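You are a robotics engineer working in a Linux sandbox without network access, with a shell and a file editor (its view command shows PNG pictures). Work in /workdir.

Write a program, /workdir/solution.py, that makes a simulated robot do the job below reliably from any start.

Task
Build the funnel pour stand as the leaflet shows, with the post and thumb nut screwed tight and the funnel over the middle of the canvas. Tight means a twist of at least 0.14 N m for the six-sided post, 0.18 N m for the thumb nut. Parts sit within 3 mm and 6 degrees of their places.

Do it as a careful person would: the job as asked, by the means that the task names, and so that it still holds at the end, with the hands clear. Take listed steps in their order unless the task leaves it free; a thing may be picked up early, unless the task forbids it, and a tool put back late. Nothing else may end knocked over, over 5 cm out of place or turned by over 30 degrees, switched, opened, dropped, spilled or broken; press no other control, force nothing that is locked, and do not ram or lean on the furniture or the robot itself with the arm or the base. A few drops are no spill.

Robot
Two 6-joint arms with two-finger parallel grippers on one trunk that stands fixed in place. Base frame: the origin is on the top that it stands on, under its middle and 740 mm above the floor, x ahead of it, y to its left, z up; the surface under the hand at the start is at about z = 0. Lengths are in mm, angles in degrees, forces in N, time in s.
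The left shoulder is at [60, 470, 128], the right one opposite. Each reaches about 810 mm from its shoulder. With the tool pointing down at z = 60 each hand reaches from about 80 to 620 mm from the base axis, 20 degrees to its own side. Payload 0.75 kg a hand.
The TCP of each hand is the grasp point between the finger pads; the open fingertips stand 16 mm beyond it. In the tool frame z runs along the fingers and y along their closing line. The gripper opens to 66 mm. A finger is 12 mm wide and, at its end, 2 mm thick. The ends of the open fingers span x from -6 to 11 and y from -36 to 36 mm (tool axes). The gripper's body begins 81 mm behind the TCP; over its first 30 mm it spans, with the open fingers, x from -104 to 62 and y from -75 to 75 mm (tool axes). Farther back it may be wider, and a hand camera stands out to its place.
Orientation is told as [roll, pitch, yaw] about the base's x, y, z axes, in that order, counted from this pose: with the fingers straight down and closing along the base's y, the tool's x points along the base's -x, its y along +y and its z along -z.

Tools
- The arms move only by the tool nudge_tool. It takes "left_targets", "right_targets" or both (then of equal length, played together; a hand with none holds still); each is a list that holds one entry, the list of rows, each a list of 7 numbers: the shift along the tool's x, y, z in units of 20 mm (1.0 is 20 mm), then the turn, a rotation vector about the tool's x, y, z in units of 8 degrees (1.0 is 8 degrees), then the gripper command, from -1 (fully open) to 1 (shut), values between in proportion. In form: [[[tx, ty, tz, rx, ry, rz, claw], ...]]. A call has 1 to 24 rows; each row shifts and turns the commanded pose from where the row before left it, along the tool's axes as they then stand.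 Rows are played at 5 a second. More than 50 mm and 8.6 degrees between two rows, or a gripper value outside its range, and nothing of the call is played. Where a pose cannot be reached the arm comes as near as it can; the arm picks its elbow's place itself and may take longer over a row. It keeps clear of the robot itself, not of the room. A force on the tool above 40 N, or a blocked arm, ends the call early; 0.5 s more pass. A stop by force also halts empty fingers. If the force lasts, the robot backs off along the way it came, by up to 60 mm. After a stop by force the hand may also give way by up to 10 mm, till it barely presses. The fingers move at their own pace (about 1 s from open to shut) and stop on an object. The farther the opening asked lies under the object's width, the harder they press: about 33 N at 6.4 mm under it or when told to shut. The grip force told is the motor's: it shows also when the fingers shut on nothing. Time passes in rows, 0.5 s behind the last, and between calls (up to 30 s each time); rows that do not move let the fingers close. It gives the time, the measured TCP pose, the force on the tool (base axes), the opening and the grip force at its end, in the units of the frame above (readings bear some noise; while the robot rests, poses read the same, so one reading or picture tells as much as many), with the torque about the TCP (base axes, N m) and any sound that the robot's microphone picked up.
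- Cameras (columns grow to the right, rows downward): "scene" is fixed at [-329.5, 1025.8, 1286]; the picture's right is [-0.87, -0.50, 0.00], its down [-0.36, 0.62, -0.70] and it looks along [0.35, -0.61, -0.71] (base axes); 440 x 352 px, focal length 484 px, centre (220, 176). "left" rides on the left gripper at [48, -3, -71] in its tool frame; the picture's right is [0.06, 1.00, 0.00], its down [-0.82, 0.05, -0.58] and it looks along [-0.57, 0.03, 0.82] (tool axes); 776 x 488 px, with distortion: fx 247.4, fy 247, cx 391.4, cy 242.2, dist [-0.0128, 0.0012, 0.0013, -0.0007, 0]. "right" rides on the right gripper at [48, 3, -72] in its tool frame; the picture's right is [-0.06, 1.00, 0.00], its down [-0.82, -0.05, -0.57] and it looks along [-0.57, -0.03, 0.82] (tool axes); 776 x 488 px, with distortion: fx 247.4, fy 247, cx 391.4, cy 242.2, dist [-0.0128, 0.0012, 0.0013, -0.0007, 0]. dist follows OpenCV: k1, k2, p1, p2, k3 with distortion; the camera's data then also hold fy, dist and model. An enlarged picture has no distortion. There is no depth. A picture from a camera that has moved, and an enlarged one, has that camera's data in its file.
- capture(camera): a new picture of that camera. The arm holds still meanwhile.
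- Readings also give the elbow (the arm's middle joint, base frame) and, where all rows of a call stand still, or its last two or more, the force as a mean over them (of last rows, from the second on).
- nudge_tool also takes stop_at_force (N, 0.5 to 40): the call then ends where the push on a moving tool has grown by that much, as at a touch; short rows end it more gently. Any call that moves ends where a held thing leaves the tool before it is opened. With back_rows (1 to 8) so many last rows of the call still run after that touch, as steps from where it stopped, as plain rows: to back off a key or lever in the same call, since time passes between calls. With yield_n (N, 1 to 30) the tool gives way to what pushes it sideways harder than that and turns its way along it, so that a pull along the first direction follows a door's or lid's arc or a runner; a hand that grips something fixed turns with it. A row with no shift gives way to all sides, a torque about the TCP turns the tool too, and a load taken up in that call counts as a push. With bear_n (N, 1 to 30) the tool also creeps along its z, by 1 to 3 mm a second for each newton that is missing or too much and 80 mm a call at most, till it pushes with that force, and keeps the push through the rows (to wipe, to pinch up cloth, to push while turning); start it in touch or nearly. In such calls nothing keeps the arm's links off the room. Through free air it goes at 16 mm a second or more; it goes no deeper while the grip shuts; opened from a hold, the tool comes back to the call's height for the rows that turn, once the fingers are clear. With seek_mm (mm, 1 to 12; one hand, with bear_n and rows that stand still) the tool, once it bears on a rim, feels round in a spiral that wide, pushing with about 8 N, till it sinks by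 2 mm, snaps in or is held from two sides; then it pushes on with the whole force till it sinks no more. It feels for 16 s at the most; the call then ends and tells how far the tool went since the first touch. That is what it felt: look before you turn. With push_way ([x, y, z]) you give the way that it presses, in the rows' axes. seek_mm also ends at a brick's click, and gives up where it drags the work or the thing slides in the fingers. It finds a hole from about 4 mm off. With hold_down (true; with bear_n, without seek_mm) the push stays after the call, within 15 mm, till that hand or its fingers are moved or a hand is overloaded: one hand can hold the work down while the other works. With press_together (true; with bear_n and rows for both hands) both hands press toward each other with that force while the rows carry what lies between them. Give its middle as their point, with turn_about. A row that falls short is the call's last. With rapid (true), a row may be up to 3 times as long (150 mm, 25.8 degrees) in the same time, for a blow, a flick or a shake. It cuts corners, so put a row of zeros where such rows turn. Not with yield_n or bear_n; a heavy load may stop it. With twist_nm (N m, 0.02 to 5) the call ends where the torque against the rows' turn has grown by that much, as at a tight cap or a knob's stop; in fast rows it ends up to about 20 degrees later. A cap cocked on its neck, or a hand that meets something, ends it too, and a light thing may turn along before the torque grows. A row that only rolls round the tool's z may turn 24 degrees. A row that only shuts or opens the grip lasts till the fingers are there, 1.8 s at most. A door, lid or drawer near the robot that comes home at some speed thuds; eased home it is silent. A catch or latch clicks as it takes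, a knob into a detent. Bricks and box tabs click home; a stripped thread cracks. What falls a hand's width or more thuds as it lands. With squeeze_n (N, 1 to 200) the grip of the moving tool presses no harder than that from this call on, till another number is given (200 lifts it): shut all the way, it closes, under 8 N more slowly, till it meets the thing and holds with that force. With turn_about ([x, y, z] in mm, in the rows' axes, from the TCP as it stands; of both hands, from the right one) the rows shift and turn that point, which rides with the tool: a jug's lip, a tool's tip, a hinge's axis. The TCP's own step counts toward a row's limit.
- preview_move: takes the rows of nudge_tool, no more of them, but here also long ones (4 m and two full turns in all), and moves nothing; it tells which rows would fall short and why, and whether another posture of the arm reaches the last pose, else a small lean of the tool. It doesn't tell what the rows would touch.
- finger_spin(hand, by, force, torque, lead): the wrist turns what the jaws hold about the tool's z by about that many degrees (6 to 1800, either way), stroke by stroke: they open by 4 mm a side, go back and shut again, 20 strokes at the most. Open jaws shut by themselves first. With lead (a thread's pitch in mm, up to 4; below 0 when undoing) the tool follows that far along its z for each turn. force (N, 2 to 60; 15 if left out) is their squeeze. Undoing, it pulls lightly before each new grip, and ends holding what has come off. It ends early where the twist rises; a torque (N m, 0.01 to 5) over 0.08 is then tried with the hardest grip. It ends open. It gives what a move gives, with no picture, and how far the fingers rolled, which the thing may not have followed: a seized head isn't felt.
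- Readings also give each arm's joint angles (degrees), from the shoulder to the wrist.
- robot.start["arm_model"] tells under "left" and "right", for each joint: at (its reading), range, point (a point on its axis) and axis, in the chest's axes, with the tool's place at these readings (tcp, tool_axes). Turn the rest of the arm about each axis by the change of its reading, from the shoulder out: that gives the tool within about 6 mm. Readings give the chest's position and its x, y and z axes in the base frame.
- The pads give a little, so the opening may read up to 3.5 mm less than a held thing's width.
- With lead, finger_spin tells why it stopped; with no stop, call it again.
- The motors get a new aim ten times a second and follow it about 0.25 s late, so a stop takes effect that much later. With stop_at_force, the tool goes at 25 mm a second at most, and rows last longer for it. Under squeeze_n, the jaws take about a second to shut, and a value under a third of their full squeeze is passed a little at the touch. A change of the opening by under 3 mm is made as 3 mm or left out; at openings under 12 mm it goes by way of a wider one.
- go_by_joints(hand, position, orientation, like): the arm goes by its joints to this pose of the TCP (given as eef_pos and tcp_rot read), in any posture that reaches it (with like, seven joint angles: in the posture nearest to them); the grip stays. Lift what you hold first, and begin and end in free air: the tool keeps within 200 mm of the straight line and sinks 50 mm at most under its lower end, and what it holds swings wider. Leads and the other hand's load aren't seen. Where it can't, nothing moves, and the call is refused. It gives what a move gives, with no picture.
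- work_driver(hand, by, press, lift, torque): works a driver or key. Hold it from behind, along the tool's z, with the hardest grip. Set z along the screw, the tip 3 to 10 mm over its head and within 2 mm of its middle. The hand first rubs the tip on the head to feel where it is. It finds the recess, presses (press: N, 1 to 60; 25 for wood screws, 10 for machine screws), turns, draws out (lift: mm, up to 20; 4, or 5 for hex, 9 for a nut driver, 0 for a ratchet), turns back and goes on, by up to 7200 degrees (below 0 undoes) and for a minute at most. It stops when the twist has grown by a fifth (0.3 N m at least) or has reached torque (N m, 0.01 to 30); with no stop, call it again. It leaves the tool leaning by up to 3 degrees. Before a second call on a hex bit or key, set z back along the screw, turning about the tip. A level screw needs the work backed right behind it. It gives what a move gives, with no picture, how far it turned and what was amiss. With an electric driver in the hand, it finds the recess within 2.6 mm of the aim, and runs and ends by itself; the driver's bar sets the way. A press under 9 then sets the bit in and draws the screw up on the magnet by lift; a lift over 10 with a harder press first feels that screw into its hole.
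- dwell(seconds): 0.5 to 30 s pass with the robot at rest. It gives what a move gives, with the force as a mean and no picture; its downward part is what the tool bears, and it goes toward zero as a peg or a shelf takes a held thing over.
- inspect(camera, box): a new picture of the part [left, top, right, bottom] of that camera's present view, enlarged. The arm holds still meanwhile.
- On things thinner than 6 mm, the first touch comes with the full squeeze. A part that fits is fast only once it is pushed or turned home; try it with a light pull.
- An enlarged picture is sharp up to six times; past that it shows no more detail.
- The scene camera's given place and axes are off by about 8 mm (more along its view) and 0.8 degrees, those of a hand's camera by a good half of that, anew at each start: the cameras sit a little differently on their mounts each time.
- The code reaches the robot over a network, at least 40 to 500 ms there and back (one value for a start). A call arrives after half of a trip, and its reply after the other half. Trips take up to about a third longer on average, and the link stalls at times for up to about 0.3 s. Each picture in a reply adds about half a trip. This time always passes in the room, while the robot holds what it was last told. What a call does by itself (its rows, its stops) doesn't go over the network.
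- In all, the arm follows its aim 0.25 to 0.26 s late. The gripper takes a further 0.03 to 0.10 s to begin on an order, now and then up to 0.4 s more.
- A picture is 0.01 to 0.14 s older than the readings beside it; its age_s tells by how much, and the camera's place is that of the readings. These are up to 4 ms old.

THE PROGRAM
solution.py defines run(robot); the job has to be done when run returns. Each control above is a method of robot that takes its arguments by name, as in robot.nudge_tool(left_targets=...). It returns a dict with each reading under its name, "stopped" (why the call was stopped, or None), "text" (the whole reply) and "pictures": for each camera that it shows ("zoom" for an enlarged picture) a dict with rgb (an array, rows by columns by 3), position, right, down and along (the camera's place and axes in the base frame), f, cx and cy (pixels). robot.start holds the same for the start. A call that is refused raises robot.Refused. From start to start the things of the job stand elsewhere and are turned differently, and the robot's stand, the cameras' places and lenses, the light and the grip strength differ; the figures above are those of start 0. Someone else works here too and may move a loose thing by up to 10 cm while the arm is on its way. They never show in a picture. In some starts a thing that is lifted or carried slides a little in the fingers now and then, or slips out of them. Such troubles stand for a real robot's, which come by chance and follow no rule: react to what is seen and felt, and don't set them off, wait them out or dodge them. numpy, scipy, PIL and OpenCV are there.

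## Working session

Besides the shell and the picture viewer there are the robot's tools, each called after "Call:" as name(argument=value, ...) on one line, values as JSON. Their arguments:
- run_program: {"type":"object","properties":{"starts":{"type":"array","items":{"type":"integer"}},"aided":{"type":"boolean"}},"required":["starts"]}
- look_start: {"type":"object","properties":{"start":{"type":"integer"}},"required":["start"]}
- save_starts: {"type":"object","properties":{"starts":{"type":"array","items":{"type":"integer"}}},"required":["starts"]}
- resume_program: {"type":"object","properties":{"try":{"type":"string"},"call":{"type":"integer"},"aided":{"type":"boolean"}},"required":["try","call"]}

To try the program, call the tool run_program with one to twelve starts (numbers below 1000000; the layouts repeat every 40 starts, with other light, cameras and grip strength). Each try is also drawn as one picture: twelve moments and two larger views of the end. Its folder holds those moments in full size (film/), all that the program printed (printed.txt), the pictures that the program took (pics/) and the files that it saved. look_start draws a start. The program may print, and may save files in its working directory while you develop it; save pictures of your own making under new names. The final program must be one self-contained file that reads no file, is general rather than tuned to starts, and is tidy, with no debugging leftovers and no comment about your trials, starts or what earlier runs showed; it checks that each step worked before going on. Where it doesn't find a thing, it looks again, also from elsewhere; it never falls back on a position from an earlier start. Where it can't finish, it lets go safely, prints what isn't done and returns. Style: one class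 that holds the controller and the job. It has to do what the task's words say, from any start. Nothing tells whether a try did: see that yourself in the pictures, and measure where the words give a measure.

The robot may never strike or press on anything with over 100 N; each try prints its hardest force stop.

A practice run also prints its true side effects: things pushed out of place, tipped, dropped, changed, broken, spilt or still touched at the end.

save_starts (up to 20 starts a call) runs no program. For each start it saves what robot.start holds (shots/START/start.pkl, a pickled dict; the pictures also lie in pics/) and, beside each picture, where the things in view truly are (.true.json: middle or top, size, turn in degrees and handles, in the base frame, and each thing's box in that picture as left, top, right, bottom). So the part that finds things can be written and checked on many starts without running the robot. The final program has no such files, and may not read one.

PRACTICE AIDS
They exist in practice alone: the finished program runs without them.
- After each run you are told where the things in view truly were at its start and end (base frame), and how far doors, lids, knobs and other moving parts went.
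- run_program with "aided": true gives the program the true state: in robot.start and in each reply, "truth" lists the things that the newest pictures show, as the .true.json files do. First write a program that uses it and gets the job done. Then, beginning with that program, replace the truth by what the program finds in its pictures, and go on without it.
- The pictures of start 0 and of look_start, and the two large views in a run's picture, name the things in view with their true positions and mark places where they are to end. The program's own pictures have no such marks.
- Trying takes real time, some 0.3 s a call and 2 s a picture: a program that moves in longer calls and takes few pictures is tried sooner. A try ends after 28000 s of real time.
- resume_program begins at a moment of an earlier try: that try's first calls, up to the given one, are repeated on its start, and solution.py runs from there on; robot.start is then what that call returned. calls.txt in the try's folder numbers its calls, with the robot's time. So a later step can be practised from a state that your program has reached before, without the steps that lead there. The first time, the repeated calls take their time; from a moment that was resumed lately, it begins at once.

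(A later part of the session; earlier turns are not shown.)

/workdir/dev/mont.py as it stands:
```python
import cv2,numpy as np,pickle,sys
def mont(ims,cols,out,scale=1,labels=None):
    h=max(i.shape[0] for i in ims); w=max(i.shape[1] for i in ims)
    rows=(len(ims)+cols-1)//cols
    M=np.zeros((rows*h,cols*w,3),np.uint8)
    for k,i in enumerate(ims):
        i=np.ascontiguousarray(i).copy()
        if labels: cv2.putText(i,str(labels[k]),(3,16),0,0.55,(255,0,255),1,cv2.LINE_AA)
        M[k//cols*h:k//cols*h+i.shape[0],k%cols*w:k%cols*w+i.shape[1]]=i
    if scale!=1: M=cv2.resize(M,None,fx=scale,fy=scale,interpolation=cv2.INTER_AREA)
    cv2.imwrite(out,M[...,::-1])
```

```bash
cd /workdir; cat src/b_shapes.py src/c_parts.py src/d_vision.py
```

```text
# ---------------------------------------------------------------- shapes

def solid(corners, faces):
    """A closed triangle mesh with its creases, ready for outlines and lines of sight."""
    corners, faces = np.asarray(corners, float), np.asarray(faces)
    a, b, c = corners[faces.T]
    normals = np.cross(b - a, c - a)
    real = length(normals) > 1e-9
    faces, normals = faces[real], unit(normals[real])
    sharing = {}
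    for number, face in enumerate(faces):
        for k in range(3):
            sharing.setdefault(tuple(sorted((face[k], face[k - 1]))), []).append(number)
    ends, sides = (np.array(x) for x in zip(*sharing.items()))
    fold = angle(*normals[sides.T])
    middle = (corners.min(0) + corners.max(0)) / 2
    return Record(corners=corners, faces=faces, normals=normals, a=a[real], ab=(b - a)[real], ac=(c - a)[real],
                  ends=corners[ends[fold > 0.3]], sides=sides[fold > 0.3], sharp=fold[fold > 0.3] > 35,
                  middle=middle, radius=length(corners - middle).max())


def lathe(profile, sides=36, phase=0):
    """The solid swept about z by a profile of (radius, height), listed from the bottom outward and up."""
    around = turn(Z, phase + np.arange(sides) * 360 / sides)[:, :3, 0]
    corners, rings = [], []
    for radius, height in profile:
        rings.append(len(corners) + np.arange(sides) * (radius > 0))
        corners += list(radius * around + height * Z) if radius else [height * Z]
    faces = []
    for low, high in zip(rings, rings[1:] + rings[:int(profile[0][0] > 0)]):
        faces += list(zip(low, np.roll(low, -1), np.roll(high, -1))) + list(zip(low, np.roll(high, -1), high))
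    return solid(corners, faces)


def rod(radius, low, high, sides=36, phase=0):
    return lathe([(0, low), (radius, low), (radius, high), (0, high)], sides, phase)


def tube(inner, outer, low, high):
    return lathe([(inner, low), (outer, low), (outer, high), (inner, high)])


def hull(points):
    points = np.asarray(points, float)
    skin = ConvexHull(points)
    a, b, c = points[skin.simplices.T]
    outward = dot(np.cross(b - a, c - a), skin.equations[:, :3]) > 0
    return solid(points, np.where(outward[:, None], skin.simplices, skin.simplices[:, ::-1]))


def block(x, y, z):
    return hull(grid(x, y, z).reshape(-1, 3))


def moved(shape, pose):
    return solid(apply(pose, shape.corners), shape.faces)


def joined(*shapes):
    firsts = np.cumsum([0] + [len(s.corners) for s in shapes])
    return solid(np.vstack([s.corners for s in shapes]), np.vstack([s.faces + n for s, n in zip(shapes, firsts)]))


def resting(shape, pose):
    """The pose, shifted so that the shape rests on the level 0 with its middle over the origin."""
    return shift(-apply(pose, shape.middle) * [1, 1, 0] - apply(pose, shape.corners)[:, 2].min() * Z) @ pose


def hides(shape, eye, points):
    """Which points lie behind the shape, seen from the eye; all in the shape's frame."""
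    rays, hidden, to_middle = points - eye, np.zeros(len(points), bool), shape.middle - eye
    spans = length(rays)
    along = np.clip(rays @ to_middle / spans, 0, spans)
    near = np.flatnonzero(along * (along - 2 * rays @ to_middle / spans) + to_middle @ to_middle < shape.radius ** 2)
    if len(near):
        front = dot(shape.normals, eye - shape.a) > 0
        origin, ab, ac = eye - shape.a[front], shape.ab[front], shape.ac[front]
        planes = np.array([np.cross(ac, ab).T, np.cross(ac, origin).T, np.cross(origin, ab).T], np.float32)
        height = -dot(origin, planes[0].T).astype(np.float32)
        for some in np.array_split(near, 1 + len(near) // 1000):
            scale, u, v = rays[some].astype(np.float32) @ planes
            hidden[some] = ((np.minimum(u, v) > -1e-5 * scale) & (u + v < (1 + 1e-5) * scale)
                            & (height < scale * (1 - 0.3 / spans[some, None]).astype(np.float32))).any(1)
    return hidden


def visible_edges(shape, eye, spacing):
    """Points on the edges in sight, the way across each edge, and whether it is on the silhouette."""
    front = (dot(shape.normals, eye - shape.a) > 0)[shape.sides]
    limb = front[:, 0] != front[:, 1]
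    used = np.flatnonzero(limb | front[:, 0] & shape.sharp)
    first, last = shape.ends[used, 0], shape.ends[used, 1]
    run = np.r_[0, np.cumsum(length(last - first))]
    at = np.arange(spacing / 2, run[-1], spacing)
    edge = np.searchsorted(run, at) - 1
    along = unit(last - first)[edge]
    points = first[edge] + along * (at - run[edge])[:, None]
    across = unit(np.cross(along, points - eye))
    across *= np.where(dot(across, shape.normals[shape.sides[used[edge]]].sum(1)) < 0, -1, 1)[:, None]
    limb = limb[used[edge]]
    seen = ~hides(shape, eye, points + 0.05 * across * limb[:, None])
    points, across, limb = points[seen], across[seen], limb[seen]
    return points, across, limb & ~hides(shape, eye, eye + 9 * (points + 0.7 * across - eye))


def skin_points(shape, spacing=4):
    """Points that cover the shape's surface about that far apart."""
    points = []
    for a, ab, ac in zip(shape.a, shape.ab, shape.ac):
        u, v = grid(*(np.linspace(0, 1, 2 + int(length(side) / spacing * 1.5)) for side in (ab, ac))).reshape(-1, 2).T
        points.append((a + u[:, None] * ab + v[:, None] * ac)[u + v < 1.001])
    points = np.vstack(points)
    return points[np.unique(np.round(points / spacing), axis=0, return_index=True)[1]]


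# ---------------------------------------------------------------- the things of the job
# A colour class maps red, blue and light (see log_colour) to a fit from 0 to 1.

WOOD = np.array([0.09, -0.19, 5.25])
COLOURS = {
    "slate": lambda red, blue, light: ramp(blue - red, -0.2, 0.15),
    "grey": lambda red, blue, light: ramp(blue - red, -0.22, -0.08) * ramp(blue - red, 0.17, 0.1) * ramp(light, 4.2, 4.5),
    "white": lambda red, blue, light: ramp(blue - red, -0.22, -0.08) * ramp(blue - red, 0.19, 0.07) * ramp(light, 4.3, 4.8),
    "steel": lambda red, blue, light: ramp(blue - red, -0.28, -0.12) * ramp(blue - red, 0.6, 0.4),
    "black": lambda red, blue, light: ramp(light, 4.55, 4.15) * ramp(abs(blue - red), 0.5, 0.3),
    "blue": lambda red, blue, light: ramp(blue - red, 0.35, 0.75),
    "yellow": lambda red, blue, light: ramp(red - blue * 2.5, 0.9, 1.7) * ramp(red + blue * 0.6, 0.05, -0.1),
    "red": lambda red, blue, light: ramp(red, 0.3, 0.65),
    "cloth": lambda red, blue, light: np.maximum(ramp(red, 0.25, 0.4), ramp(blue, -0.35, -0.5)),
}
FINGER = hull([(x, y, z) for z, xs, ys in ((16.5, (-3, 8), (0, 2.5)), (-44, (-27, 29), (3, 26)), (-81, (-22, 27), (5, 26)))
               for x in xs for y in ys])
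FINGERS = [(side, hull(FINGER.corners * [1, side, 1])) for side in (1, -1)]
OPEN = 66
FLOOR = 8
PINS = np.array([(-60, 11, FLOOR), (60, 11, FLOOR), (-60, -61, FLOOR), (60, -61, FLOOR)], float)
STUD = np.array([0, 80, FLOOR], float)
MIDDLE = PINS.mean(0)
RIM = np.delete(grid((-75, 0, 75), (-50, 0, 50), [16]).reshape(-1, 3), 4, 0)
TRAY = lathe([(0, 0), (155.6, 0), (155.6, 16), (151.3, 16), (151.3, FLOOR), (0, FLOOR)], 4, 45)
PEGS = joined(*(moved(lathe([(0, 0), (4, 0), (4, 10.3), (2.3, 12), (0, 12)], 16), shift(pin)) for pin in PINS),
              moved(lathe([(0, 0), (3.7, 0), (3.7, 13.2), (3, 14), (0, 14)], 16), shift(STUD)))


def make_kind(shape, colour=None, tilts=(0,), period=360, spins=(0,), levels=(1, 6)):
    """A kind of thing: its shape and colour, and the tilts, turns and heights at which it may rest."""
    skin = skin_points(shape, np.clip(shape.radius / 40, 3, 7))
    rests = [[turn(Z, yaw) @ turn(Y, tilt) @ turn(Z, spin) for yaw in yaws for spin in spins] for tilt in tilts
             for yaws in (np.arange(0, 360, 10).reshape(4, -1) if tilt % 180 else [np.arange(0, period, 10)])]
    rests = [np.array([shift((level - apply(pose, shape.corners)[:, 2].min()) * Z - apply(pose, skin.mean(0)) * [1, 1, 0])
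                       @ pose for pose in poses for level in levels]) for poses in rests]
    widths = length(shape.corners[:, :2])
    waist = shape.corners[widths > 0.8 * widths.max(), 2]
    return Record(shape=shape, colour=COLOURS.get(colour), skin=skin, rests=rests, tilts=tilts, period=period,
                  flip=turn_about((waist.min() + waist.max()) / 2 * Z, X, 180))


KINDS = {
    "board": make_kind(block((-125, 125), (-110, 110), (0, 6)), "slate", period=10, levels=[0]),
    "tray": make_kind(TRAY, "grey", period=90, levels=[0]),
    "pegs": make_kind(PEGS),
    "pan": make_kind(joined(TRAY, PEGS), "grey"),
    "leaflet": make_kind(hull([(x, y, z) for x, z in ((-93, 0), (93, 0), (0, 265)) for y in (-210, 210)]), "white"),
    "cover": make_kind(block((-110, 110), (-110, 110), (0, 35))),
    "holder": make_kind(tube(20.3, 29, 0, 56)),
    "block": make_kind(block((-50, 50), (-20, 20), (0, 35))),
    "peg": make_kind(rod(4, 0, 14, 12)),
    "riser": make_kind(lathe([(0, 14), (4.3, 14), (4.3, 0), (14, 0), (14, 4.5), (12.35, 4.5), (11.55, 30), (0, 30)]),
                       "white", (0, 21, 94, 180), 10),
    "canvas": make_kind(block((-75, 75), (-50, 50), (0, 16)), "white", period=180, levels=(4, 41)),
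    "post": make_kind(joined(rod(12, 0, 68, 6), lathe([(0, 68), (5, 68), (5, 137), (3.7, 137), (3.7, 151), (0, 151)], 20)),
                      "steel", (0, 90), 60, [30], [6]),
    "sleeve": make_kind(tube(5.3, 10, 0, 50), "black", (0, 72, 90), 10),
    "ring arm": make_kind(joined(tube(5.3, 12, 0, 20), moved(tube(20, 28, 0, 8), shift(105 * X)),
                                 block((10, 79), (-7, 7), (0, 8)), block((10, 71), (-4, 4), (8, 17))), "blue", (0, 180)),
    "nut": make_kind(joined(tube(4.4, 14.65, 5, 15), tube(4.4, 8.5, 0, 5)), "yellow", (0, 35, 90, 180), 10),
    "funnel": make_kind(lathe([(4, 0), (6, 0), (6, 18), (19.2, 40.5), (19.2, 50), (28, 50), (28, 74), (25, 74), (25, 53),
                               (17, 53), (17, 41), (4, 18)]), "red", (0, 68, 180), 10, levels=(1, 6, 12)),
    "divider": make_kind(joined(block((-23.4, 23.4), (-1.5, 1.5), (0, 21)), block((-1.5, 1.5), (-23.4, 23.4), (0, 21)),
                                lathe([(0, 21), (4, 21), (4, 29), (7, 29), (7, 43), (0, 43)], 24)),
                         "yellow", (0, 16, 40, 115), 90, (0, 45)),
}


def make_thing(name, pose, seat=None):
    return Record(name=name, pose=pose, seat=seat, built=False, facing=None, **vars(KINDS[name]))


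def middle_of(thing):
    return apply(thing.pose, thing.shape.middle)


def make_grip(width, squeeze, heights, depths, mouth, rests, period=0, flats=15):
    """How a part is taken: across that width, at one of the heights on its axis, so far toward the fingertips.

    It has to be lowered by mouth onto its seat, can be put aside at the tilts in rests,
    looks the same after a turn by period (0 if its turn doesn't matter), and has its flats so far apart.
    """
    height, depth, spin, tilt = grid(heights, depths, steps(0, 345, 15), steps(-120, 120, 7.5)).reshape(-1, 4).T
    grasps = shift(height[:, None] * Z) @ turn(Z, spin) @ turn(Y, tilt) @ DOWN @ shift(-depth[:, None] * Z)
    costs = abs(height - heights[0]) / 10 + abs(depth - depths[0]) / 4 + (tilt / 40) ** 2 + 8 * (spin % flats > 0)
    return Record(width=width, wide=min(width + 12, OPEN), squeeze=squeeze, grasps=grasps, costs=costs, mouth=mouth,
                  rests=rests, period=period, plain=shift(heights[0] * Z) @ DOWN @ shift(-depths[0] * Z))


GRIPS = {
    "riser": make_grip(24.5, 200, [17], [7, 10, 12], 12, (0, 94)),
    "post": make_grip(21, 200, [62], [13], 9, (0, 90), flats=60),
    "sleeve": make_grip(20, 20, [32, 22], [4, 9, 12], 83, (0, 90)),
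    "ring arm": make_grip(24, 200, [12], [9], 33, (0,), 360),
    "nut": make_grip(28.5, 200, [10], [9, 12], 5, (0, 90)),
    "funnel": make_grip(55.5, 20, [62], [6, 10], 25, (68,)),
    "divider": make_grip(14, 200, [36], [8], 21, (0,), 90),
}
THREADS = {"post": Record(travel=5.3, pitch=1.25, flats=60, stroke=240),
           "nut": Record(travel=8, pitch=1.25, flats=45, stroke=225)}


# ---------------------------------------------------------------- pictures

def viewpoint(arm, q, gap, lens=None):
    view = Record(arm=arm, q=q, gap=gap, **vars(lens or arm.lens))
    place_view(view)
    return view


def make_view(picture, arm, reading):
    """A hand camera's picture, with the joint angles and the opening it was taken at."""
    told = camera_pose(picture) @ inverse(arm.told_mount)
    told[:3, 3] = reading[arm.hand + "_eef_pos"]
    view = viewpoint(arm, told_joints(arm, told), reading[arm.hand + "_finger_gap"], camera_lens(picture))
    view.rgb = cv2.GaussianBlur(picture["rgb"], (0, 0), 0.7)
    return view


def place_view(view):
    view.tool = true_tool(view.arm, view.q)
    view.pose = view.tool @ view.arm.mount
    view.eye = view.pose[:3, 3]


def project(view, points):
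    points = apply(inverse(view.pose), points)
    x, y = np.moveaxis(np.clip(points[..., :2] / np.maximum(points[..., 2:], 1e-3), -3, 3), -1, 0)
    k1, k2, p1, p2, k3 = view.dist
    r2 = x * x + y * y
    gain = 1 + r2 * (k1 + r2 * (k2 + r2 * k3))
    return np.stack([x * gain + 2 * p1 * x * y + p2 * (r2 + 2 * x * x),
                     y * gain + 2 * p2 * x * y + p1 * (r2 + 2 * y * y)], -1) * view.focus + view.centre


def pixel_slopes(view, points):
    """How each point's pixel moves as the point moves: N x 2 x 3."""
    return np.stack([project(view, points + 0.01 * axis) - project(view, points) for axis in (X, Y, Z)], -1) / 0.01


def sample(view, pixels):
    """The picture's colours at these pixels."""
    places = np.resize(pixels.astype(np.float32), (pixels.size // 2048 + 1, 1024, 2))
    found = cv2.remap(view.rgb, places, None, cv2.INTER_LINEAR, borderMode=cv2.BORDER_REPLICATE)
    return found.reshape(-1, 3)[:pixels.size // 2].reshape(*pixels.shape[:-1], 3).astype(np.float32)


def finger_things(tool, gap):
    return [Record(name="finger", shape=shape, pose=tool @ shift(side * gap / 2 * Y)) for side, shape in FINGERS]


def in_sight(view, points, blockers=()):
    """Which points are in the picture and hidden neither by the fingers nor by the blockers."""
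    pixels = project(view, points)
    seen = (pixels > 3).all(-1) & (pixels < view.size - 4).all(-1)
    for thing in [*finger_things(view.tool, view.gap), *blockers]:
        into = inverse(thing.pose)
        seen[seen] = ~hides(thing.shape, apply(into, view.eye), apply(into, points[seen]))
    return seen


def log_colour(rgb):
    """Red and blue against green, and brightness, all as logarithms."""
    red, green, blue = np.moveaxis(np.log(rgb + 8), -1, 0)
    return np.stack([red - green, blue - green, np.maximum(np.maximum(red, green), blue)], -1)


def likeness(view, rgb, colour):
    """How well colours from this view fit a colour class, from 0 to 1."""
    return colour(*np.moveaxis(log_colour(rgb) - view.arm.tint, -1, 0))


def find_tint(views):
    """A camera's colour cast, taken from the wood of the table."""
    spots = grid(steps(80, 500, 10), steps(-450, 450, 10), [0]).reshape(-1, 3)
    seen = np.vstack([log_colour(sample(view, project(view, spots[in_sight(view, spots)]))) for view in views])
    seen = seen[(seen[:, 0] < 0.3) & (seen[:, 1] > -0.5)]
    warmth = seen[:, 0] - seen[:, 1]
    return np.median(seen[abs(warmth - np.percentile(warmth, 80)) < 0.05], axis=0) - WOOD


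def outline(view, thing, blockers=(), spacing=3):
    """The thing's edges in a view: their pixels, their outward normals, and how these move with the thing."""
    shape, eye = thing.shape, apply(inverse(thing.pose), view.eye)
    points, across, limb = visible_edges(shape, eye, spacing * length(eye - shape.middle) / view.focus[0])
    points, across = apply(thing.pose, points), across @ thing.pose[:3, :3].T
    seen = in_sight(view, points, [b for b in blockers if b is not thing])
    points, across, limb = points[seen], across[seen], limb[seen]
    slopes = pixel_slopes(view, points)
    normals = unit(dot(slopes, np.cross(across, points - view.eye)[:, None]))[:, ::-1] * [1, -1]
    normals *= np.sign(dot(normals, dot(slopes, across[:, None])))[:, None]
    pull = np.einsum("ni,nij->nj", normals, slopes)
    return Record(pixels=project(view, points), normals=normals, limb=limb, points=points,
                  wrench=np.c_[pull, np.cross(points, pull)])


def profiles(view, line, offsets):
    """The picture's colours so many pixels outward of each outline point."""
    across = line.pixels[:, None] + offsets[:, None] * line.normals[:, None]
    along = line.normals[:, None, ::-1] * [1, -1]
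    return sum(sample(view, across + k * along) for k in (-1, 0, 1)) / 3


def contrast(profile):
    """How fast the colour changes along profiles; a clear edge has 1 or more."""
    return length(profile[:, :-2] - profile[:, 2:]) / (8 + 0.05 * profile[:, 1:-1].mean(-1))


def edge_offsets(view, line, reach, colour=None):
    """How far outward of each outline point the picture's edge lies, and how clear that edge is.

    With a colour, the edge is where that colour ends; without, it is the nearest strong change.
    """
    if not len(line.pixels):
        return np.zeros(0), np.zeros(0)
    pitch = max(0.5, reach / 10)
    offsets = steps(-reach - 2 * pitch, reach + 2 * pitch, pitch)
    profile = profiles(view, line, offsets)
    if colour:
        profile = likeness(view, profile, colour)
        strength = np.maximum(profile[:, :-2] - profile[:, 2:], 0) * line.limb[:, None] / 0.25
    else:
        strength = contrast(profile)
    before, here, after = strength[:, :-2], strength[:, 1:-1], strength[:, 2:]
    peaks = np.sqrt(here) * (here >= before) * (here > after) * np.exp(-0.6 * (offsets[2:-2] / reach) ** 2)
    best = np.arange(len(peaks)), peaks.argmax(1)
    bow = np.minimum(before[best] - 2 * here[best] + after[best], -1e-9)
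    found = offsets[2:-2][best[1]] + np.clip(0.5 * (before[best] - after[best]) / bow, -1, 1) * pitch
    return found, np.clip(here[best], 0, 1) ** 2 * (peaks[best] > 0)


def robust_step(rows, values, weights, scale, drift, spread):
    """One least-squares step that discounts outliers, and its covariance.

    The unknowns have drifted so far from what was expected of them, within that spread.
    """
    step = np.zeros(rows.shape[1])
    for slack in (4, 2, 1, 1):
        trust = weights / scale ** 2 / (1 + ((values - rows @ step) / (2 * slack * scale)) ** 2) ** 2
        covariance = np.linalg.inv(rows.T @ (rows * trust[:, None]) + np.diag(spread ** -2.0))
        step = covariance @ (rows.T @ (trust * values) - drift / spread ** 2)
    return step, covariance


def error_twists(view):
    """Columns: how each of its arm's 18 errors moves the view's camera."""
    arm = view.arm
    links = link_poses(arm, view.q + arm.offsets)
    joints = [twists(arm.base @ link)[:, axis] for link, axis in zip(links, (5, 4, 4, 5, 4, 5))]
    return np.c_[np.transpose(joints), twists(shift(arm.shoulder)), twists(view.pose)]


def calibrate(arms, marks, views, reaches):
    """Fits the arms' errors, and the places of things that lie flat, to those things' outlines."""
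    spread = np.r_[np.tile(ERROR_SPREAD, len(arms)), np.tile([50, 50, 10], len(marks))]
    first = 18 * len(arms)
    for reach in reaches:
        rows, values, weights = [], [], []
        for view in views:
            slot, slopes = 18 * [arm.hand for arm in arms].index(view.arm.hand), error_twists(view)
            for k, mark in enumerate(marks):
                line = outline(view, mark, spacing=6)
                offsets, clear = edge_offsets(view, line, reach, mark.colour if reach > 2 else None)
                row = np.zeros((len(offsets), len(spread)))
                row[:, slot:slot + 18] = -line.wrench @ slopes
                row[:, first + 3 * k:first + 3 * k + 3] = line.wrench @ twists(mark.pose)[:, [0, 1, 5]]
                rows.append(row), values.append(offsets), weights.append(0.1 * clear)
        drift = np.concatenate([arm.errors for arm in arms] + [np.zeros(3 * len(marks))])
        step, _ = robust_step(np.vstack(rows), np.concatenate(values), np.concatenate(weights), reach / 5, drift, spread)
        for arm, change in zip(arms, step[:first].reshape(-1, 18)):
            set_errors(arm, arm.errors + change)
        for mark, (x, y, yaw) in zip(marks, step[first:].reshape(-1, 3)):
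            mark.pose = mark.pose @ shift((x, y, 0)) @ turn(Z, yaw)
        for view in views:
            place_view(view)
```

```bash
cd /workdir; cat src/e_find.py; cat dev/tail.py dev/mk.py dev/build.py
```

```text
# ---------------------------------------------------------------- finding things

FLAT = (30, 30, 0.01, 0.01, 0.01, 8)


def votes_for(colour, points, views, blockers=()):
    """How well each point shows a colour, on average over the views that see it; 0.3 where none does."""
    flat = points.reshape(-1, 3)
    total, count = np.full(len(flat), 0.15), np.full(len(flat), 0.5)
    for view in views:
        seen = in_sight(view, flat, blockers)
        total[seen] += likeness(view, sample(view, project(view, flat[seen])), colour)
        count += seen
    return (total / count).reshape(points.shape[:-1])


def likely_spots(name, views, blockers, area, level, count):
    """The places in an area (x and y ranges) at that level where the thing's colour stands out at its size."""
    kind = KINDS[name]
    cell, radius = np.clip(kind.shape.radius / 6, 4, 15), kind.shape.radius
    tops = [apply(pose, kind.shape.corners)[:, 2].max() for pose in kind.rests[0]]
    spots = grid(*(steps(low - radius, high + radius, cell) for low, high in area), np.linspace(9, 0.8 * max(tops), 4))
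    plan = votes_for(kind.colour, spots + level * Z, views, blockers).max(-1) ** 2
    score = ndimage.gaussian_filter(plan, 0.4 * radius / cell) - 0.7 * ndimage.gaussian_filter(plan, 1.2 * radius / cell)
    spots = spots[:, :, 0] * [1, 1, 0] + level * Z
    inside = (abs(spots[..., :2] - np.mean(area, 1)) <= np.ptp(area, 1) / 2 + cell / 2).all(-1)
    score = np.where(inside, score, 0)
    peaks = (score == ndimage.maximum_filter(score, 1 + 2 * int(0.6 * radius / cell))) & (score > 0.02)
    return spots[peaks][np.argsort(-score[peaks])[:count]]


def likely_poses(name, views, blockers, spot):
    """For each way that the thing can rest, its best pose near the spot, with a score; the best first."""
    kind = KINDS[name]
    cell, radius = max(2.5, kind.shape.radius / 18), kind.shape.radius
    outer = hull(kind.shape.corners)
    halo = skin_points(outer, 2 * cell)
    halo += 2.5 * cell * unit(halo - outer.middle)
    skin, halo = (p[np.random.default_rng(0).permutation(len(p))[:150]] for p in (kind.skin, halo))
    probes, signs = np.vstack([skin, halo]), np.r_[np.full(len(skin), 1 / len(skin)), np.full(len(halo), -0.6 / len(halo))]
    cells = [np.round((poses[:, None, :3, :3] @ probes[..., None])[..., 0] / cell + poses[:, None, :3, 3] / cell).astype(int)
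             for poses in kind.rests]
    wide, slack = max(abs(c[..., :2]).max() for c in cells), int(0.45 * radius / cell) + 2
    side = np.arange(-wide - slack, wide + slack + 1)
    volume = votes_for(kind.colour, spot + cell * grid(side, side, np.arange(max(c[..., 2].max() for c in cells) + 1)),
                       views, blockers)
    moves = grid(*[np.arange(-slack, slack + 1)] * 2, [0]).reshape(-1, 3)
    strides, found = np.array(volume.strides) // volume.itemsize, []
    for poses, places in zip(kind.rests, cells):
        index = np.maximum(places + [wide + slack, wide + slack, 0], 0) @ strides
        scores = np.array([volume.ravel()[index + move @ strides] @ signs for move in moves])
        move, pose = np.unravel_index(scores.argmax(), scores.shape)
        found.append((scores.max(), shift(spot + cell * moves[move]) @ poses[pose]))
    return sorted(found, key=lambda pair: -pair[0])


def slope_view(view, blockers):
    """The view with the slopes of its brightness for colours, and with none where the blockers are."""
    light = cv2.GaussianBlur(log_colour(view.rgb.astype(np.float32))[..., 2], (0, 0), 0.8)
    slopes = np.dstack([*np.gradient(light)[::-1], 0 * light])
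    for thing in [*finger_things(view.tool, view.gap), *blockers]:
        if thing.name != "pan":
            patch = cv2.convexHull(project(view, apply(thing.pose, thing.shape.corners)).round().astype(np.int32))
            cv2.polylines(cv2.fillConvexPoly(slopes, patch, 0), [patch], True, 0, 5)
    slopes[[0, -1]] = slopes[:, [0, -1]] = 0
    return Record(**{**vars(view), "rgb": slopes})


def traced_poses(name, views, blockers, spots):
    """The few resting poses at the spots in which the thing's outline runs along most edges, for a pale thing on pale ground."""
    kind, centre, found = KINDS[name], spots.mean(0), []
    views = [slope_view(view, blockers) for view in views if view.focus[0] < 1.1 * view.arm.lens.focus[0]][:4]
    for tilt in kind.tilts:
        for yaw in np.arange(0, 360 if tilt % 180 else kind.period, 220 / kind.shape.radius):
            pose = resting(kind.shape, turn(Z, yaw) @ turn(Y, tilt) @ turn(Z, 30))
            scores = np.zeros(len(spots))
            for view in views:
                points, across, _ = visible_edges(kind.shape, apply(inverse(pose), view.eye - centre), kind.shape.radius / 6)
                points, across = apply(pose, points), across @ pose[:3, :3].T
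                normals = unit(project(view, centre + points + across) - project(view, centre + points))
                slopes = sample(view, project(view, spots[:, None] + points))[..., :2]
                scores += np.minimum(abs(dot(slopes, normals)) / 0.03, 1).mean(1)
            found.append((scores.max(), shift(spots[scores.argmax()]) @ pose))
    return [pose for _, pose in sorted(found, key=lambda pair: -pair[0])[:4]]


def traced_canvas(pose, view):
    """The pose, shifted and turned in its plane, in which all four sides of the canvas's top run along edges."""
    spots, found = grid(steps(-125, 125, 1), steps(-100, 100, 1), [16])[:, :, 0], []
    for turned in pose @ turn(Z, steps(-40, 40, 1)):
        plan, scores = sample(view, project(view, apply(turned, spots))), 1
        for axis, (half, span) in enumerate([(75, 100), (50, 150)]):
            edges = length(ndimage.uniform_filter1d(np.gradient(plan, axis=axis), 20, 1 - axis))
            edges = ndimage.uniform_filter1d(np.minimum(edges, 15), span, 1 - axis)
            scores = scores * np.roll(edges, half, axis) * np.roll(edges, -half, axis)
        scores, middles = scores[75:-75, 50:-50], spots[75:-75, 50:-50].reshape(-1, 3)
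        found.append((scores.max(), turned @ shift(middles[scores.argmax()] * [1, 1, 0])))
    return max(found, key=lambda pair: pair[0])[1]


def best_turn(thing, pose, views, blockers):
    """The pose, turned about its z to where the views show most of the thing's colour."""
    poses, core = pose @ turn(Z, steps(0, 355, 5)), thing.skin[::1 + len(thing.skin) // 60]
    return poses[votes_for(thing.colour, np.array([apply(p, core) for p in poses]), views, blockers).mean(1).argmax()]


def edge_match(thing, view, blockers, reach, colour=None):
    """The thing's outline in a view, how far off the edges lie (mm), how clear they are, and a pixel's size."""
    line = outline(view, thing, blockers)
    pixel = length(view.eye - middle_of(thing)) / view.focus[0]
    offsets, clear = edge_offsets(view, line, max(reach / pixel, 1.5), colour)
    line.wrench *= pixel
    return line, offsets * pixel, clear, pixel


def fit(thing, views, blockers, spread, reach=4, pivot=None):
    """Moves the thing onto its outline in the views: first by colour, then by any edge.

    The spread tells how unsure its place and turn are, about its middle or in the pivot's frame; the reach how far to search.
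    """
    drift, spread = np.zeros(6), np.asarray(spread, float)
    coarse = [(size, thing.colour) for size in (25, 15, 10, 7, 5, 4, 3, 2) if size <= reach]
    for size, colour in coarse + [(size, None) for size in (2, 1.3, 0.8, 0.6) if size < reach + 1.5]:
        centre, rows, values, weights = shift(middle_of(thing)) if pivot is None else pivot, [], [], []
        for view in views:
            line, offsets, clear, pixel = edge_match(thing, view, blockers, size, colour)
            noise = max(size / 4, 0.4 * pixel)
            rows.append(line.wrench @ twists(centre) / noise), values.append(offsets / noise), weights.append(0.15 * clear)
        step, _ = robust_step(np.vstack(rows), np.concatenate(values), np.concatenate(weights), 1, drift, spread)
        thing.pose = centre @ motion(step) @ inverse(centre) @ thing.pose
        drift += step


def seek(thing, views, blockers, spread, pivot=None):
    """Tries thousands of small moves within the spread, and fits the thing from the one that the views bear out best."""
    centre, spread = shift(middle_of(thing)) if pivot is None else pivot, np.asarray(spread, float)
    offsets, rows, marks = steps(-12, 12, 0.25), [], []
    for view in views:
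        pixel = length(view.eye - middle_of(thing)) / view.focus[0]
        line = outline(view, thing, blockers, 2 / pixel)
        profile = profiles(view, line, offsets / pixel)
        strength = contrast(profile)
        peaks = np.minimum(strength, 1) * (strength == ndimage.maximum_filter1d(strength, 5))
        mark = np.minimum(6 * ndimage.gaussian_filter1d(peaks, 2.4), 1)
        colour = likeness(view, profile[:, 1:-1], thing.colour) * line.limb[:, None]
        mark[:, 5:-5] += 0.5 * (colour[:, :-10] - colour[:, 10:])
        rows.append(line.wrench @ twists(centre) * pixel / 0.25), marks.append(mark)
    rows, marks = np.vstack(rows), np.vstack(marks)
    dice, moves = np.random.default_rng(0), np.zeros((1, 6))
    for share in (1, 0.4, 0.15):
        moves = np.vstack([moves, np.resize(moves, (3000, 6)) + share * spread * dice.normal(size=(3000, 6))])
        index = np.clip((moves @ rows.T + marks.shape[1] / 2).astype(int), 0, marks.shape[1] - 1)
        scores = marks[np.arange(len(marks)), index].sum(1) / (len(marks) + 10) - 0.005 * length(moves / spread) ** 2
        moves = moves[np.argsort(-scores)[:30]]
    thing.pose = centre @ motion(moves[0]) @ inverse(centre) @ thing.pose
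    fit(thing, views, blockers, spread, 0, pivot)


def support(thing, views, blockers):
    """What share of the thing's edges the views show, and how well its colour fills just its silhouette."""
    edges, fills = [np.zeros(10)], [np.zeros(10)]
    for view in views:
        line, offsets, clear, pixel = edge_match(thing, view, blockers, 1)
        edges.append(np.sqrt(clear) * np.exp(-(offsets / max(0.6, 0.8 * pixel)) ** 2))
        if thing.colour:
            across = max(1.2 / pixel, 1.5) * line.normals[line.limb]
            inner, outer = (likeness(view, sample(view, line.pixels[line.limb] + way * across), thing.colour) for way in (-1, 1))
            fills.append(inner - outer)
    return np.concatenate(edges).mean(), np.concatenate(fills).mean()


def best_views(views, point, blockers, count=6):
    views = [view for view in views if in_sight(view, point + 12 * STAR, blockers).sum() > 1]
    return sorted(views, key=lambda view: length(view.eye - point) / view.focus[0])[:count]


def merit(thing):
    return 2 * thing.score[0] + thing.score[1]


def refit(thing, views, blockers, spread, reach=0):
    """A copy of the thing, with its support, fitted from its pose and from where its colour leads within the reach."""
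    copies = [make_thing(thing.name, thing.pose) for _ in range(1 + (reach > 0))]
    for copy in copies[1:]:
        fit(copy, views, blockers, FLAT, reach)
    for copy in copies:
        seek(copy, views, blockers, spread)
        copy.score = support(copy, views, blockers)
    return max(copies, key=merit)


def find(name, views, blockers, scene, spots, poses=()):
    """The best match for a thing near the spots or at the poses, either way round; None if there is none."""
    radius = KINDS[name].shape.radius

    def match(pose, close):
        thing = make_thing(name, pose)
        near = best_views(views, middle_of(thing), blockers)
        if near:
            if close:
                seek(thing, near, blockers, (2, 2, 2, 70 / radius, 70 / radius, 8 if name == "post" else 150 / radius))
            fit(thing, near, blockers, (8, 8, 4, 8, 8, 15), 0 if close else max(5, radius / 10))
            thing.score = support(thing, near, blockers)
        return near and thing

    def best(things):
        return max(filter(None, things), key=lambda thing: merit(thing) - max(sunk(scene, thing) - 1.5, 0) / 6, default=None)

    guesses = sorted((guess for spot in spots for guess in likely_poses(name, views, blockers, spot)), key=lambda g: -g[0])
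    guesses = [pose for score, pose in guesses[:8] if score > max(0.15, 0.7 * guesses[0][0])]
    nudges = [(0 * X, 0), (X, 20), (-X, -20), (Y, 0), (-Y, 30)] if name == "post" else [(0 * X, 0)]
    found = best([match(shift(4 * way) @ pose @ turn(Z, spin), True) for pose in poses for way, spin in nudges]
                 + [match(pose, False) for pose in [*poses, *guesses]])
    return best([found, match(found.pose @ found.flip, True)]) if found and name not in ("canvas", "sleeve") else found


def find_flat(name, views, blockers, area):
    """The rough pose of a large thing that lies flat in the area; the area's middle if nothing stands out."""
    spots = likely_spots(name, views, blockers, area, 0, 2)
    guesses = [guess for spot in spots for guess in likely_poses(name, views, blockers, spot)]
    return max(guesses, key=lambda guess: guess[0])[1] if guesses else shift([*np.mean(area, 1), 0])


def tidied(thing):
    """The thing's pose with a slight tilt taken out and, if it is round, with its x axis toward its tilt."""
    axis = thing.pose[:3, 2]
    pose = thing.pose
    if thing.name in ("riser", "sleeve", "nut", "funnel"):
        pose = shift(pose[:3, 3]) @ turn(Z, heading(axis)) @ turn(Y, angle(axis, Z))
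    if angle(axis, Z) < 3:
        pose = shift(middle_of(thing)) @ swing(axis, Z) @ shift(-middle_of(thing)) @ pose
    return pose


def gone(thing, views, blockers):
    """Whether the views show that the thing isn't where it was."""
    core = apply(thing.pose, thing.skin[::1 + len(thing.skin) // 60])
    return thing.name != "post" and votes_for(thing.colour, core, views, blockers).mean() < 0.09


def find_cloths(views):
    """Points that fill the cloths on the table, as far as the views let them be told from empty space."""
    spots = grid(steps(100, 620, 12), steps(-720, 720, 12), steps(6, 102, 12))
    filled = np.logical_and.accumulate(votes_for(COLOURS["cloth"], spots, views) > 0.65, axis=2)
    patches, count = ndimage.label(ndimage.binary_opening(filled[..., 0], np.ones((2, 2))))
    wide = np.isin(patches, np.flatnonzero(np.bincount(patches.ravel()) > 50)) & (patches > 0)
    return spots[filled & wide[..., None]]


# ================================================================ development harness
import pickle, time, sys, os, traceback, glob, resource
np.set_printoptions(precision=1, suppress=True, linewidth=200)
_out = open(os.environ.get('OUT', 'out.txt'), 'a')
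_J = Record(job=None, depth=0)
def log(*a):
    print('#%-4d' % (_J.job.robot.n if _J.job and _J.job.robot else 0) + '  ' * _J.depth, *a, file=_out, flush=True)
def _strip(rep, n):
    rep = dict(rep); pics = rep.get('pictures') or {}
    if n:
        for v in pics.values(): os.makedirs('p', exist_ok=True); cv2.imwrite('p/%d.png' % n, v['rgb'])
    rep['pictures'] = {k: {**v, 'rgb': None} for k, v in pics.items()}; return rep
SNAPPED = ['track_pan', 'measure_grip', 'detect', 'confirm', 'pick', 'shove', 'insert', 'tighten', 'move_canvas', 'travel']
def read_calls(run):
    f = open(glob.glob('/workdir/runs/%s/calls.pkl' % run)[0], 'rb')
    try:
        while 1: yield pickle.load(f)
    except (EOFError, pickle.UnpicklingError): pass
class Halt(BaseException): pass
class Recorder:
    def __init__(s, robot):
        s.r = robot; s.n = 0; s.Refused = robot.Refused; s.start = robot.start
        s.f = open('calls.pkl', 'wb'); pickle.dump((0, 'start', {}, _strip(s.start, 0)), s.f)
    def __getattr__(s, name):
        def call(**kw):
            s.n += 1
            try: rep = getattr(s.r, name)(**kw)
            except s.r.Refused as e:
                log('REFUSED', name, e); s.n -= REFUSED_UNCOUNTED; raise
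            pickle.dump((s.n, name, kw, _strip(rep, s.n if name in ('capture', 'inspect') else 0)), s.f); s.f.flush()
            if rep.get('stopped'): log('STOP', rep['stopped'][:90], *[l[-24:] for l in rep['text'].splitlines() if 'first touch' in l])
            if 'sound' in rep.get('text', '').lower(): log('SOUND', [l for l in rep['text'].splitlines() if 'sound' in l.lower()])
            return rep
        return call
REFUSED_UNCOUNTED = 0
def _pose(T): return '%s t%.0f h%.0f' % (T[:3, 3], angle(T[:3, 2], Z), heading(T[:3, 0]))
def _tool(T): return '%s lean %.0f>%.0f' % (T[:3, 3], lean_of(T), heading(T[:3, 2]))
def _show(x):
    if isinstance(x, Record): return getattr(x, 'hand', None) or getattr(x, 'name', '')
    return '%.1f' % x if isinstance(x, (int, float)) else ''
def _force(arm): return 'F%s gap %.1f' % (np.array(_J.job.reading[arm.hand + '_contact_force']), arm.gap)
def _wrap(name, after=None, enter=True):
    owner = FunnelStand if hasattr(FunnelStand, name) else None
    fn = getattr(owner, name) if owner else globals()[name]
    def call(*a, **k):
        b = a[1:] if owner else a; t = time.process_time()
        if enter: log(name, *filter(None, map(_show, b)))
        _J.depth += enter
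        try: r = fn(*a, **k)
        finally: _J.depth -= enter
        if after:
            m = after(r, *b, **k); t = time.process_time() - t
            if m: log('=' if enter else name, m, '(%.0fs)' % t if t > 3 and not enter else '')
        return r
    setattr(owner, name, call) if owner else globals().__setitem__(name, call)
_support = support
def support(*a):
    _J.last = _support(*a); return _J.last
_wrap('survey', lambda r: ' | '.join('%s %s' % (t.name, _pose(t.pose)) for t in [_J.job.pan] + _J.job.fixtures[:3]) + ' errors %s' % [a.errors[:6] for a in _J.job.arms])
for _n in ('place_pan', 'install', 'install_canvas', 'move_canvas', 'tighten', 'search', 'recover', 'set_down', 'insert'): _wrap(_n)
_wrap('find', lambda r, name, *a: '%s %s' % (name, '%s %.2f/%.2f' % (_pose(r.pose), *r.score) if r else None), False)
_wrap('refit', lambda r, *a: setattr(_J, 'refit', r), False)
_wrap('track_pan', lambda r, v: '%s %s %.2f/%.2f' % (r, _pose(_J.job.pan.pose), *_J.refit.score), False)
_wrap('confirm', lambda r, arm, p: '%s %.2f' % (_pose(p.pose), _J.refit.score[0]), False)
_wrap('measure_grip', lambda r, arm, v: 'in tool %s axis %s h%.0f %.2f' % (arm.grip[:3, 3], 100 * arm.grip[:3, 2], heading(arm.grip[:3, 0]), _support(arm.held, v, _J.job.blockers(arm.held))[0]), False)
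_wrap('take_hold', lambda r, arm, p, *a: '%s in tool %s h%.0f %s' % (p.name, arm.grip[:3, 3], heading(arm.grip[:3, 0]), _force(arm)), False)
_wrap('plan_move', lambda r, arms, sc, t, seat: r and '%s %.1f pick %s place %s %s' % (r.arm.hand, r.cost, _tool(t.pose @ r.grasp), _tool(r.place), '' if r.seat is seat else 'REST') or 'NONE', False)
_wrap('plan_canvas', lambda r, *a: r and '%.1f pick %s tilt %d place %s tilt %d' % (r.cost, _tool(r.pick[0] @ r.grasp), r.pick[1], _tool(r.place[0] @ r.grasp), r.place[1]) or 'NONE', False)
_wrap('plan_pan_place', lambda r, *a: _pose(r), False)
_wrap('shove', lambda r, plan, *a: '%s from %s by %s got %s' % (plan.arm.hand, _tool(plan.tool), (plan.move @ plan.tool - plan.tool)[:3, 3], r[:3, 3]))
_wrap('lower', lambda r, arm, goal, mouth: '%s miss %s %s' % (r, arm.tool[:3, 3] - goal[:3, 3], _force(arm)), False)
_wrap('feel_down', lambda r, arm, goal, level: '%s foot %s' % (r, ((arm.tool - goal) @ arm.grip)[:3, 3]), False)
_wrap('track_base', lambda r, p, v: p.seat[0] != 'pan' and '%s %.2f' % (_pose(_J.job.named(p.seat[0]).pose), _J.refit.score[0]), False)
_wrap('on_seat', lambda r, p: '%s %s' % (r, twist_of(inverse(_J.job.seat_of(p)) @ p.pose)[:3]), False)
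_wrap('ring_offset', lambda r: '%.2f' % r, False)
_wrap('gauge', lambda r, *ps: ' | '.join('%s %s' % (p.name, twist_of(inverse(_J.job.seat_of(p)) @ p.pose)[[0, 1, 2, 5]]) for p in ps) + ' %.2f' % _J.refit.score[0], False)
_wrap('snug', lambda r, arm: '%s q5 %.0f T %.2f %s' % (r, arm.q[5], -dot(_J.job.reading[arm.hand + '_wrist_torque'], arm.tool[:3, 2]), _force(arm)), False)
_wrap('gone', lambda r, t, *a: r and t.name, False)
_wrap('route', lambda r, arm, sc, goal: r is None and 'NONE %s -> %s' % (_tool(arm.tool), _tool(goal)), False)
_init = Setback.__init__
Setback.__init__ = lambda s, m: (log('SETBACK', m), _init(s, m))[1]
# ---- snapshots
import io
_IDS = {id(v): (n, k) for n, kind in KINDS.items() for k, v in vars(kind).items() if v is not None}
class _Rgb(np.ndarray): pass
_make_view = make_view
def make_view(picture, arm, reading):
    v = _make_view(picture, arm, reading); v.rgb = v.rgb.view(_Rgb); v.rgb.call = _J.job.robot.n if _J.job else 0; return v
class _P(pickle.Pickler):
    def persistent_id(s, o):
        if id(o) in _IDS: return ('kind', *_IDS[id(o)])
        if isinstance(o, _Rgb) and hasattr(o, 'call'): return ('rgb', o.call)
        if isinstance(o, Recorder): return ('robot',)
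class _U(pickle.Unpickler):
    def persistent_load(s, p):
        if p[0] == 'kind': return getattr(KINDS.get(p[1]), p[2], None)
        if p[0] == 'robot': return None
        rgb = cv2.GaussianBlur(cv2.imread('/workdir/runs/%s/p/%d.png' % (s.run, p[1])), (0, 0), 0.7).view(_Rgb); rgb.call = p[1]; return rgb
def snap(label, *args):
    if not _J.job.robot or not _J.job.robot.r: return
    b = io.BytesIO(); state = dict(vars(_J.job)); state['reading'] = {k: v for k, v in state['reading'].items() if k != 'pictures'}
    _P(b).dump((state, args))
    with open('snaps.pkl', 'ab') as f: pickle.dump((_J.job.robot.n, label, b.getvalue()), f)
def snaps(run):
    f = open('/workdir/runs/%s/snaps.pkl' % run, 'rb')
    try:
        while 1: yield pickle.load(f)
    except (EOFError, pickle.UnpicklingError): pass
def unsnap(run, data):
    u = _U(io.BytesIO(data)); u.run = run; state, args = u.load(); job = FunnelStand.__new__(FunnelStand); vars(job).update(state); return job, args
def _snapping(name):
    fn = getattr(FunnelStand, name)
    def call(s, *a, **k):
        snap(name, a, k); return fn(s, *a, **k)
    setattr(FunnelStand, name, call)
for _n in SNAPPED: _snapping(_n)
_persist = FunnelStand.persist
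def _persist2(s, step, *a):
    _J.step += 1
    if _J.step <= _J.skip: return True
    if _J.step > _J.until: return False
    def again():
        _J.tries[_J.step] = _J.tries.get(_J.step, 0) + 1
        if _J.tries[_J.step] > _J.most: raise Halt()
        log('STEP', _J.step); snap('step', _J.step); return step()
    return _persist(s, again, *a)
FunnelStand.persist = _persist2
_J.step, _J.skip, _J.until, _J.tries, _J.most = 0, 0, 99, {}, 5
RESUME = None
_J.hook = lambda job: None
def run(robot):
    rec = Recorder(robot); _J.job = None if RESUME else FunnelStand(rec)
    if RESUME:
        _J.job, (step,) = unsnap(RESUME[0], [d for n, label, d in snaps(RESUME[0]) if (n, label) == (RESUME[1], 'step')][-1])
        _J.job.robot, rec.n, _J.skip = rec, RESUME[1], step - 1
    try: _J.hook(_J.job); _J.job.build()
    except Halt: log('HALT'); print('halted in step', _J.step)
    except Exception as e: log(traceback.format_exc()); print('CRASH', repr(e))
    log('END t=%.0f cpu=%.0f mem=%d' % (_J.job.reading['t'], time.process_time(), resource.getrusage(resource.RUSAGE_SELF).ru_maxrss / 1024))
"""mk.py [RUN CALL] [until=N] [files]: the logged build; with RUN and CALL it resumes from that step's snapshot"""
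import sys,build
a=sys.argv[1:]; extra=''
if a and a[0][0].isdigit(): extra+='RESUME = %r, %s\n'%tuple(a[:2]); a=a[2:]
for x in a: extra+='_J.until = %s\n'%x[6:] if x.startswith('until=') else open('/workdir/dev/'+x).read()
open('/workdir/solution.py','w').write("import os\nos.environ['OMP_NUM_THREADS']=os.environ['OPENBLAS_NUM_THREADS']='1'\n"+build.source()+open('/workdir/dev/tail.py').read()+extra)
import glob,sys,types
def files(): return sorted(glob.glob('/workdir/src/[a-z]_*.py'))
def source(): return ''.join(open(f).read() for f in files())
def load():
    m=types.ModuleType('sol'); sys.modules['sol']=m; text=source()
    import linecache; name='/workdir/dev/_sol.py'; linecache.cache[name]=(len(text),None,text.splitlines(True),name)
    exec(compile(text,name,'exec'),m.__dict__)
    return m
if __name__=='__main__': open('/workdir/solution.py','w').write(source())
```

```bash
cd /workdir/dev; cat t21.py; python3 t21.py 2>&1 | tail -40; cat R.py | head -80
```

```text
from R import *
import glob,os,re,sys,collections
H=collections.Counter(); 
for run in sorted(map(os.path.basename,glob.glob('/workdir/runs/03[3589]_*')+glob.glob('/workdir/runs/04[1-9]_*'))):
    out=[]
    for n,nm,kw,r in read_calls(run):
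        if nm=='nudge_tool':
            h='left' if 'left_targets' in kw else 'right'; q=r[h+'_joint angles']; H[int(q[3]//5*5)]+=1
            m=re.search(r'out of reach.*?\(row \d+: (.*?); short by ([\d.]+) mm and ([\d.]+)',r['text'])
            if m: out.append('%d %s %s %s/%s q%s'%(n,h[0],m[1][-22:],m[2],m[3],np.round([q[0],q[1],q[3],q[4],q[5],q[6]]).astype(int)))
    if out: print(run,len(out),' | '.join(out[:3]))
print(sorted(H.items()))
041_start75 1 559 r pose from this posture 0.0/3.0 q[ 67  34  68  -3  80 129]
041_start77 5 321 l  meet the robot's body 5.0/0.0 q[-12   7 152  83  73 108] | 325 l  meet the robot's body 4.0/0.0 q[-11   8 153  84  73 108] | 326 l  meet the robot's body 4.0/0.0 q[-11   8 153  84  73 108]
042_start104 10 191 l  meet the robot's body 1.0/5.0 q[ 94 -10 148 -30  71   1] | 196 l  meet the robot's body 3.0/5.0 q[ 94  -9 150 -31  70  -5] | 213 l  meet the robot's body 25.0/1.0 q[101 -16 146 -31  84 -33]
[(25, 6), (30, 17), (35, 49), (40, 147), (45, 599), (50, 1239), (55, 2256), (60, 3532), (65, 2044), (70, 2477), (75, 1773), (80, 1548), (85, 1200), (90, 1520), (95, 1156), (100, 970), (105, 879), (110, 1479), (115, 363), (120, 394), (125, 318), (130, 235), (135, 159), (140, 110), (145, 106), (150, 78), (155, 33), (160, 7)]
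"""from R import *; J,(a,k)=state('028_start3',200,'track_pan') -> job state and arguments at that snapshot; sol.* holds the program"""
import os,sys,types,linecache,build
os.environ.setdefault('OUT','/dev/stdout'); os.environ['OMP_NUM_THREADS']=os.environ['OPENBLAS_NUM_THREADS']='1'
text=build.source()+open('/workdir/dev/tail.py').read(); sol=types.ModuleType('sol'); sys.modules['sol']=sol
linecache.cache['/workdir/dev/_sol.py']=(len(text),None,text.splitlines(True),'/workdir/dev/_sol.py'); exec(compile(text,'/workdir/dev/_sol.py','exec'),sol.__dict__)
globals().update({k:v for k,v in sol.__dict__.items() if not k.startswith('__')})
from mont import mont
sol.log=lambda *a:print('  ',*a)
def states(run,label,lo=0,hi=99999):
    for n,l,d in snaps(run):
        if l==label and lo<=n<=hi:
            J,a=unsnap(run,d); J.n=n; sol._J.job=J; sol._J.depth=0; yield J,a
def state(run,n,label): return next(states(run,label,n))
def draw(v,things,blockers=(),gamma=1,W=500):
    s=min(W/v.rgb.shape[1],W/v.rgb.shape[0]); im=cv2.resize((255*(np.asarray(v.rgb)/255.)**gamma).astype(np.uint8),None,fx=s,fy=s,interpolation=cv2.INTER_AREA if s<1 else cv2.INTER_CUBIC)
    for t in things:
        for u in (outline(v,t,blockers,5/s).pixels+.5)*s-.5: cv2.circle(im,tuple(np.round(u*16).astype(int).tolist()),12,(0,255,0),-1,cv2.LINE_AA,4)
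    return im
def show(ims,cols=3,labels=None): mont(ims,cols,'/workdir/pics/a.png',labels=labels)
def truths(run):
    """call -> {name: [(centre, yaw, tilt)]}, the newest known"""
    out={}; cur={}
    for n,nm,kw,r in read_calls(run):
        new={}
        for t in [t for t in r.get('truth',[]) if 'yaw' in t]: new.setdefault(t['name'],[]).append((np.array(t['centre']),t['yaw'],t['tilt']))
        cur={**cur,**new}; out[n]=cur
    return out
def true_local(T,name):
    c,yaw,_=T['drip pan'][0]; p,y,_=T[name][0]
    return apply(turn(Z,-yaw),p-c)[:2]-MIDDLE[:2], wrap(y-yaw,90)
```

```bash
cd /workdir/dev; ls ../runs | tail -30; grep -n "SETBACK\|plan_move\|STEP" ../runs/042_start104/out.txt | head -60
```

```text
035_start57
035_start59
035_start60
035_start61
035_start62
036_start52
037_start52
038_start63
038_start65
038_start66
038_start67
039_start68
039_start69
039_start70
039_start71
039_start72
039_start73
040_start70
041_start72
041_start74
041_start75
041_start77
041_start78
041_start88
042_start104
042_start105
042_start118
042_start119
042_start81
042_start82
1:#0    STEP 1
14:#57   STEP 2
25:#107  STEP 3
29:#115    plan_move left 0.0 pick [458.2 257.6  30.3] lean 0>-5 place [188.5  85.8  31.5] lean 0>-133  
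40:#154  STEP 4
44:#162    plan_move left 15.0 pick [442.  468.1  20.2] lean 4>108 place [183.6 359.2  20.1] lean 3>-151 REST (21s)
51:#189    plan_move left 5.4 pick [181.1 355.2  18.2] lean 42>28 place [199.6 -29.3  29.5] lean 52>-116  
53:#196    SETBACK something is in the left hand's way
58:#203  STEP 4
62:#211    plan_move left 4.7 pick [181.2 354.2  18.9] lean 49>29 place [199.6 -29.6  30.3] lean 45>-116  
64:#218    SETBACK something is in the left hand's way
69:#225  STEP 4
73:#233    plan_move left 4.7 pick [181.1 353.8  18.4] lean 49>29 place [198.9 -29.8  29.9] lean 45>-116  
75:#240    SETBACK something is in the left hand's way
80:#247  STEP 4
84:#255    plan_move left 4.7 pick [181.  353.8  18.5] lean 49>29 place [199.1 -30.   30.2] lean 45>-116  
86:#262    SETBACK something is in the left hand's way
91:#269  STEP 4
95:#277    plan_move left 4.7 pick [181.2 353.9  18.5] lean 49>29 place [199.2 -29.8  30. ] lean 45>-116  
97:#284    SETBACK something is in the left hand's way
```

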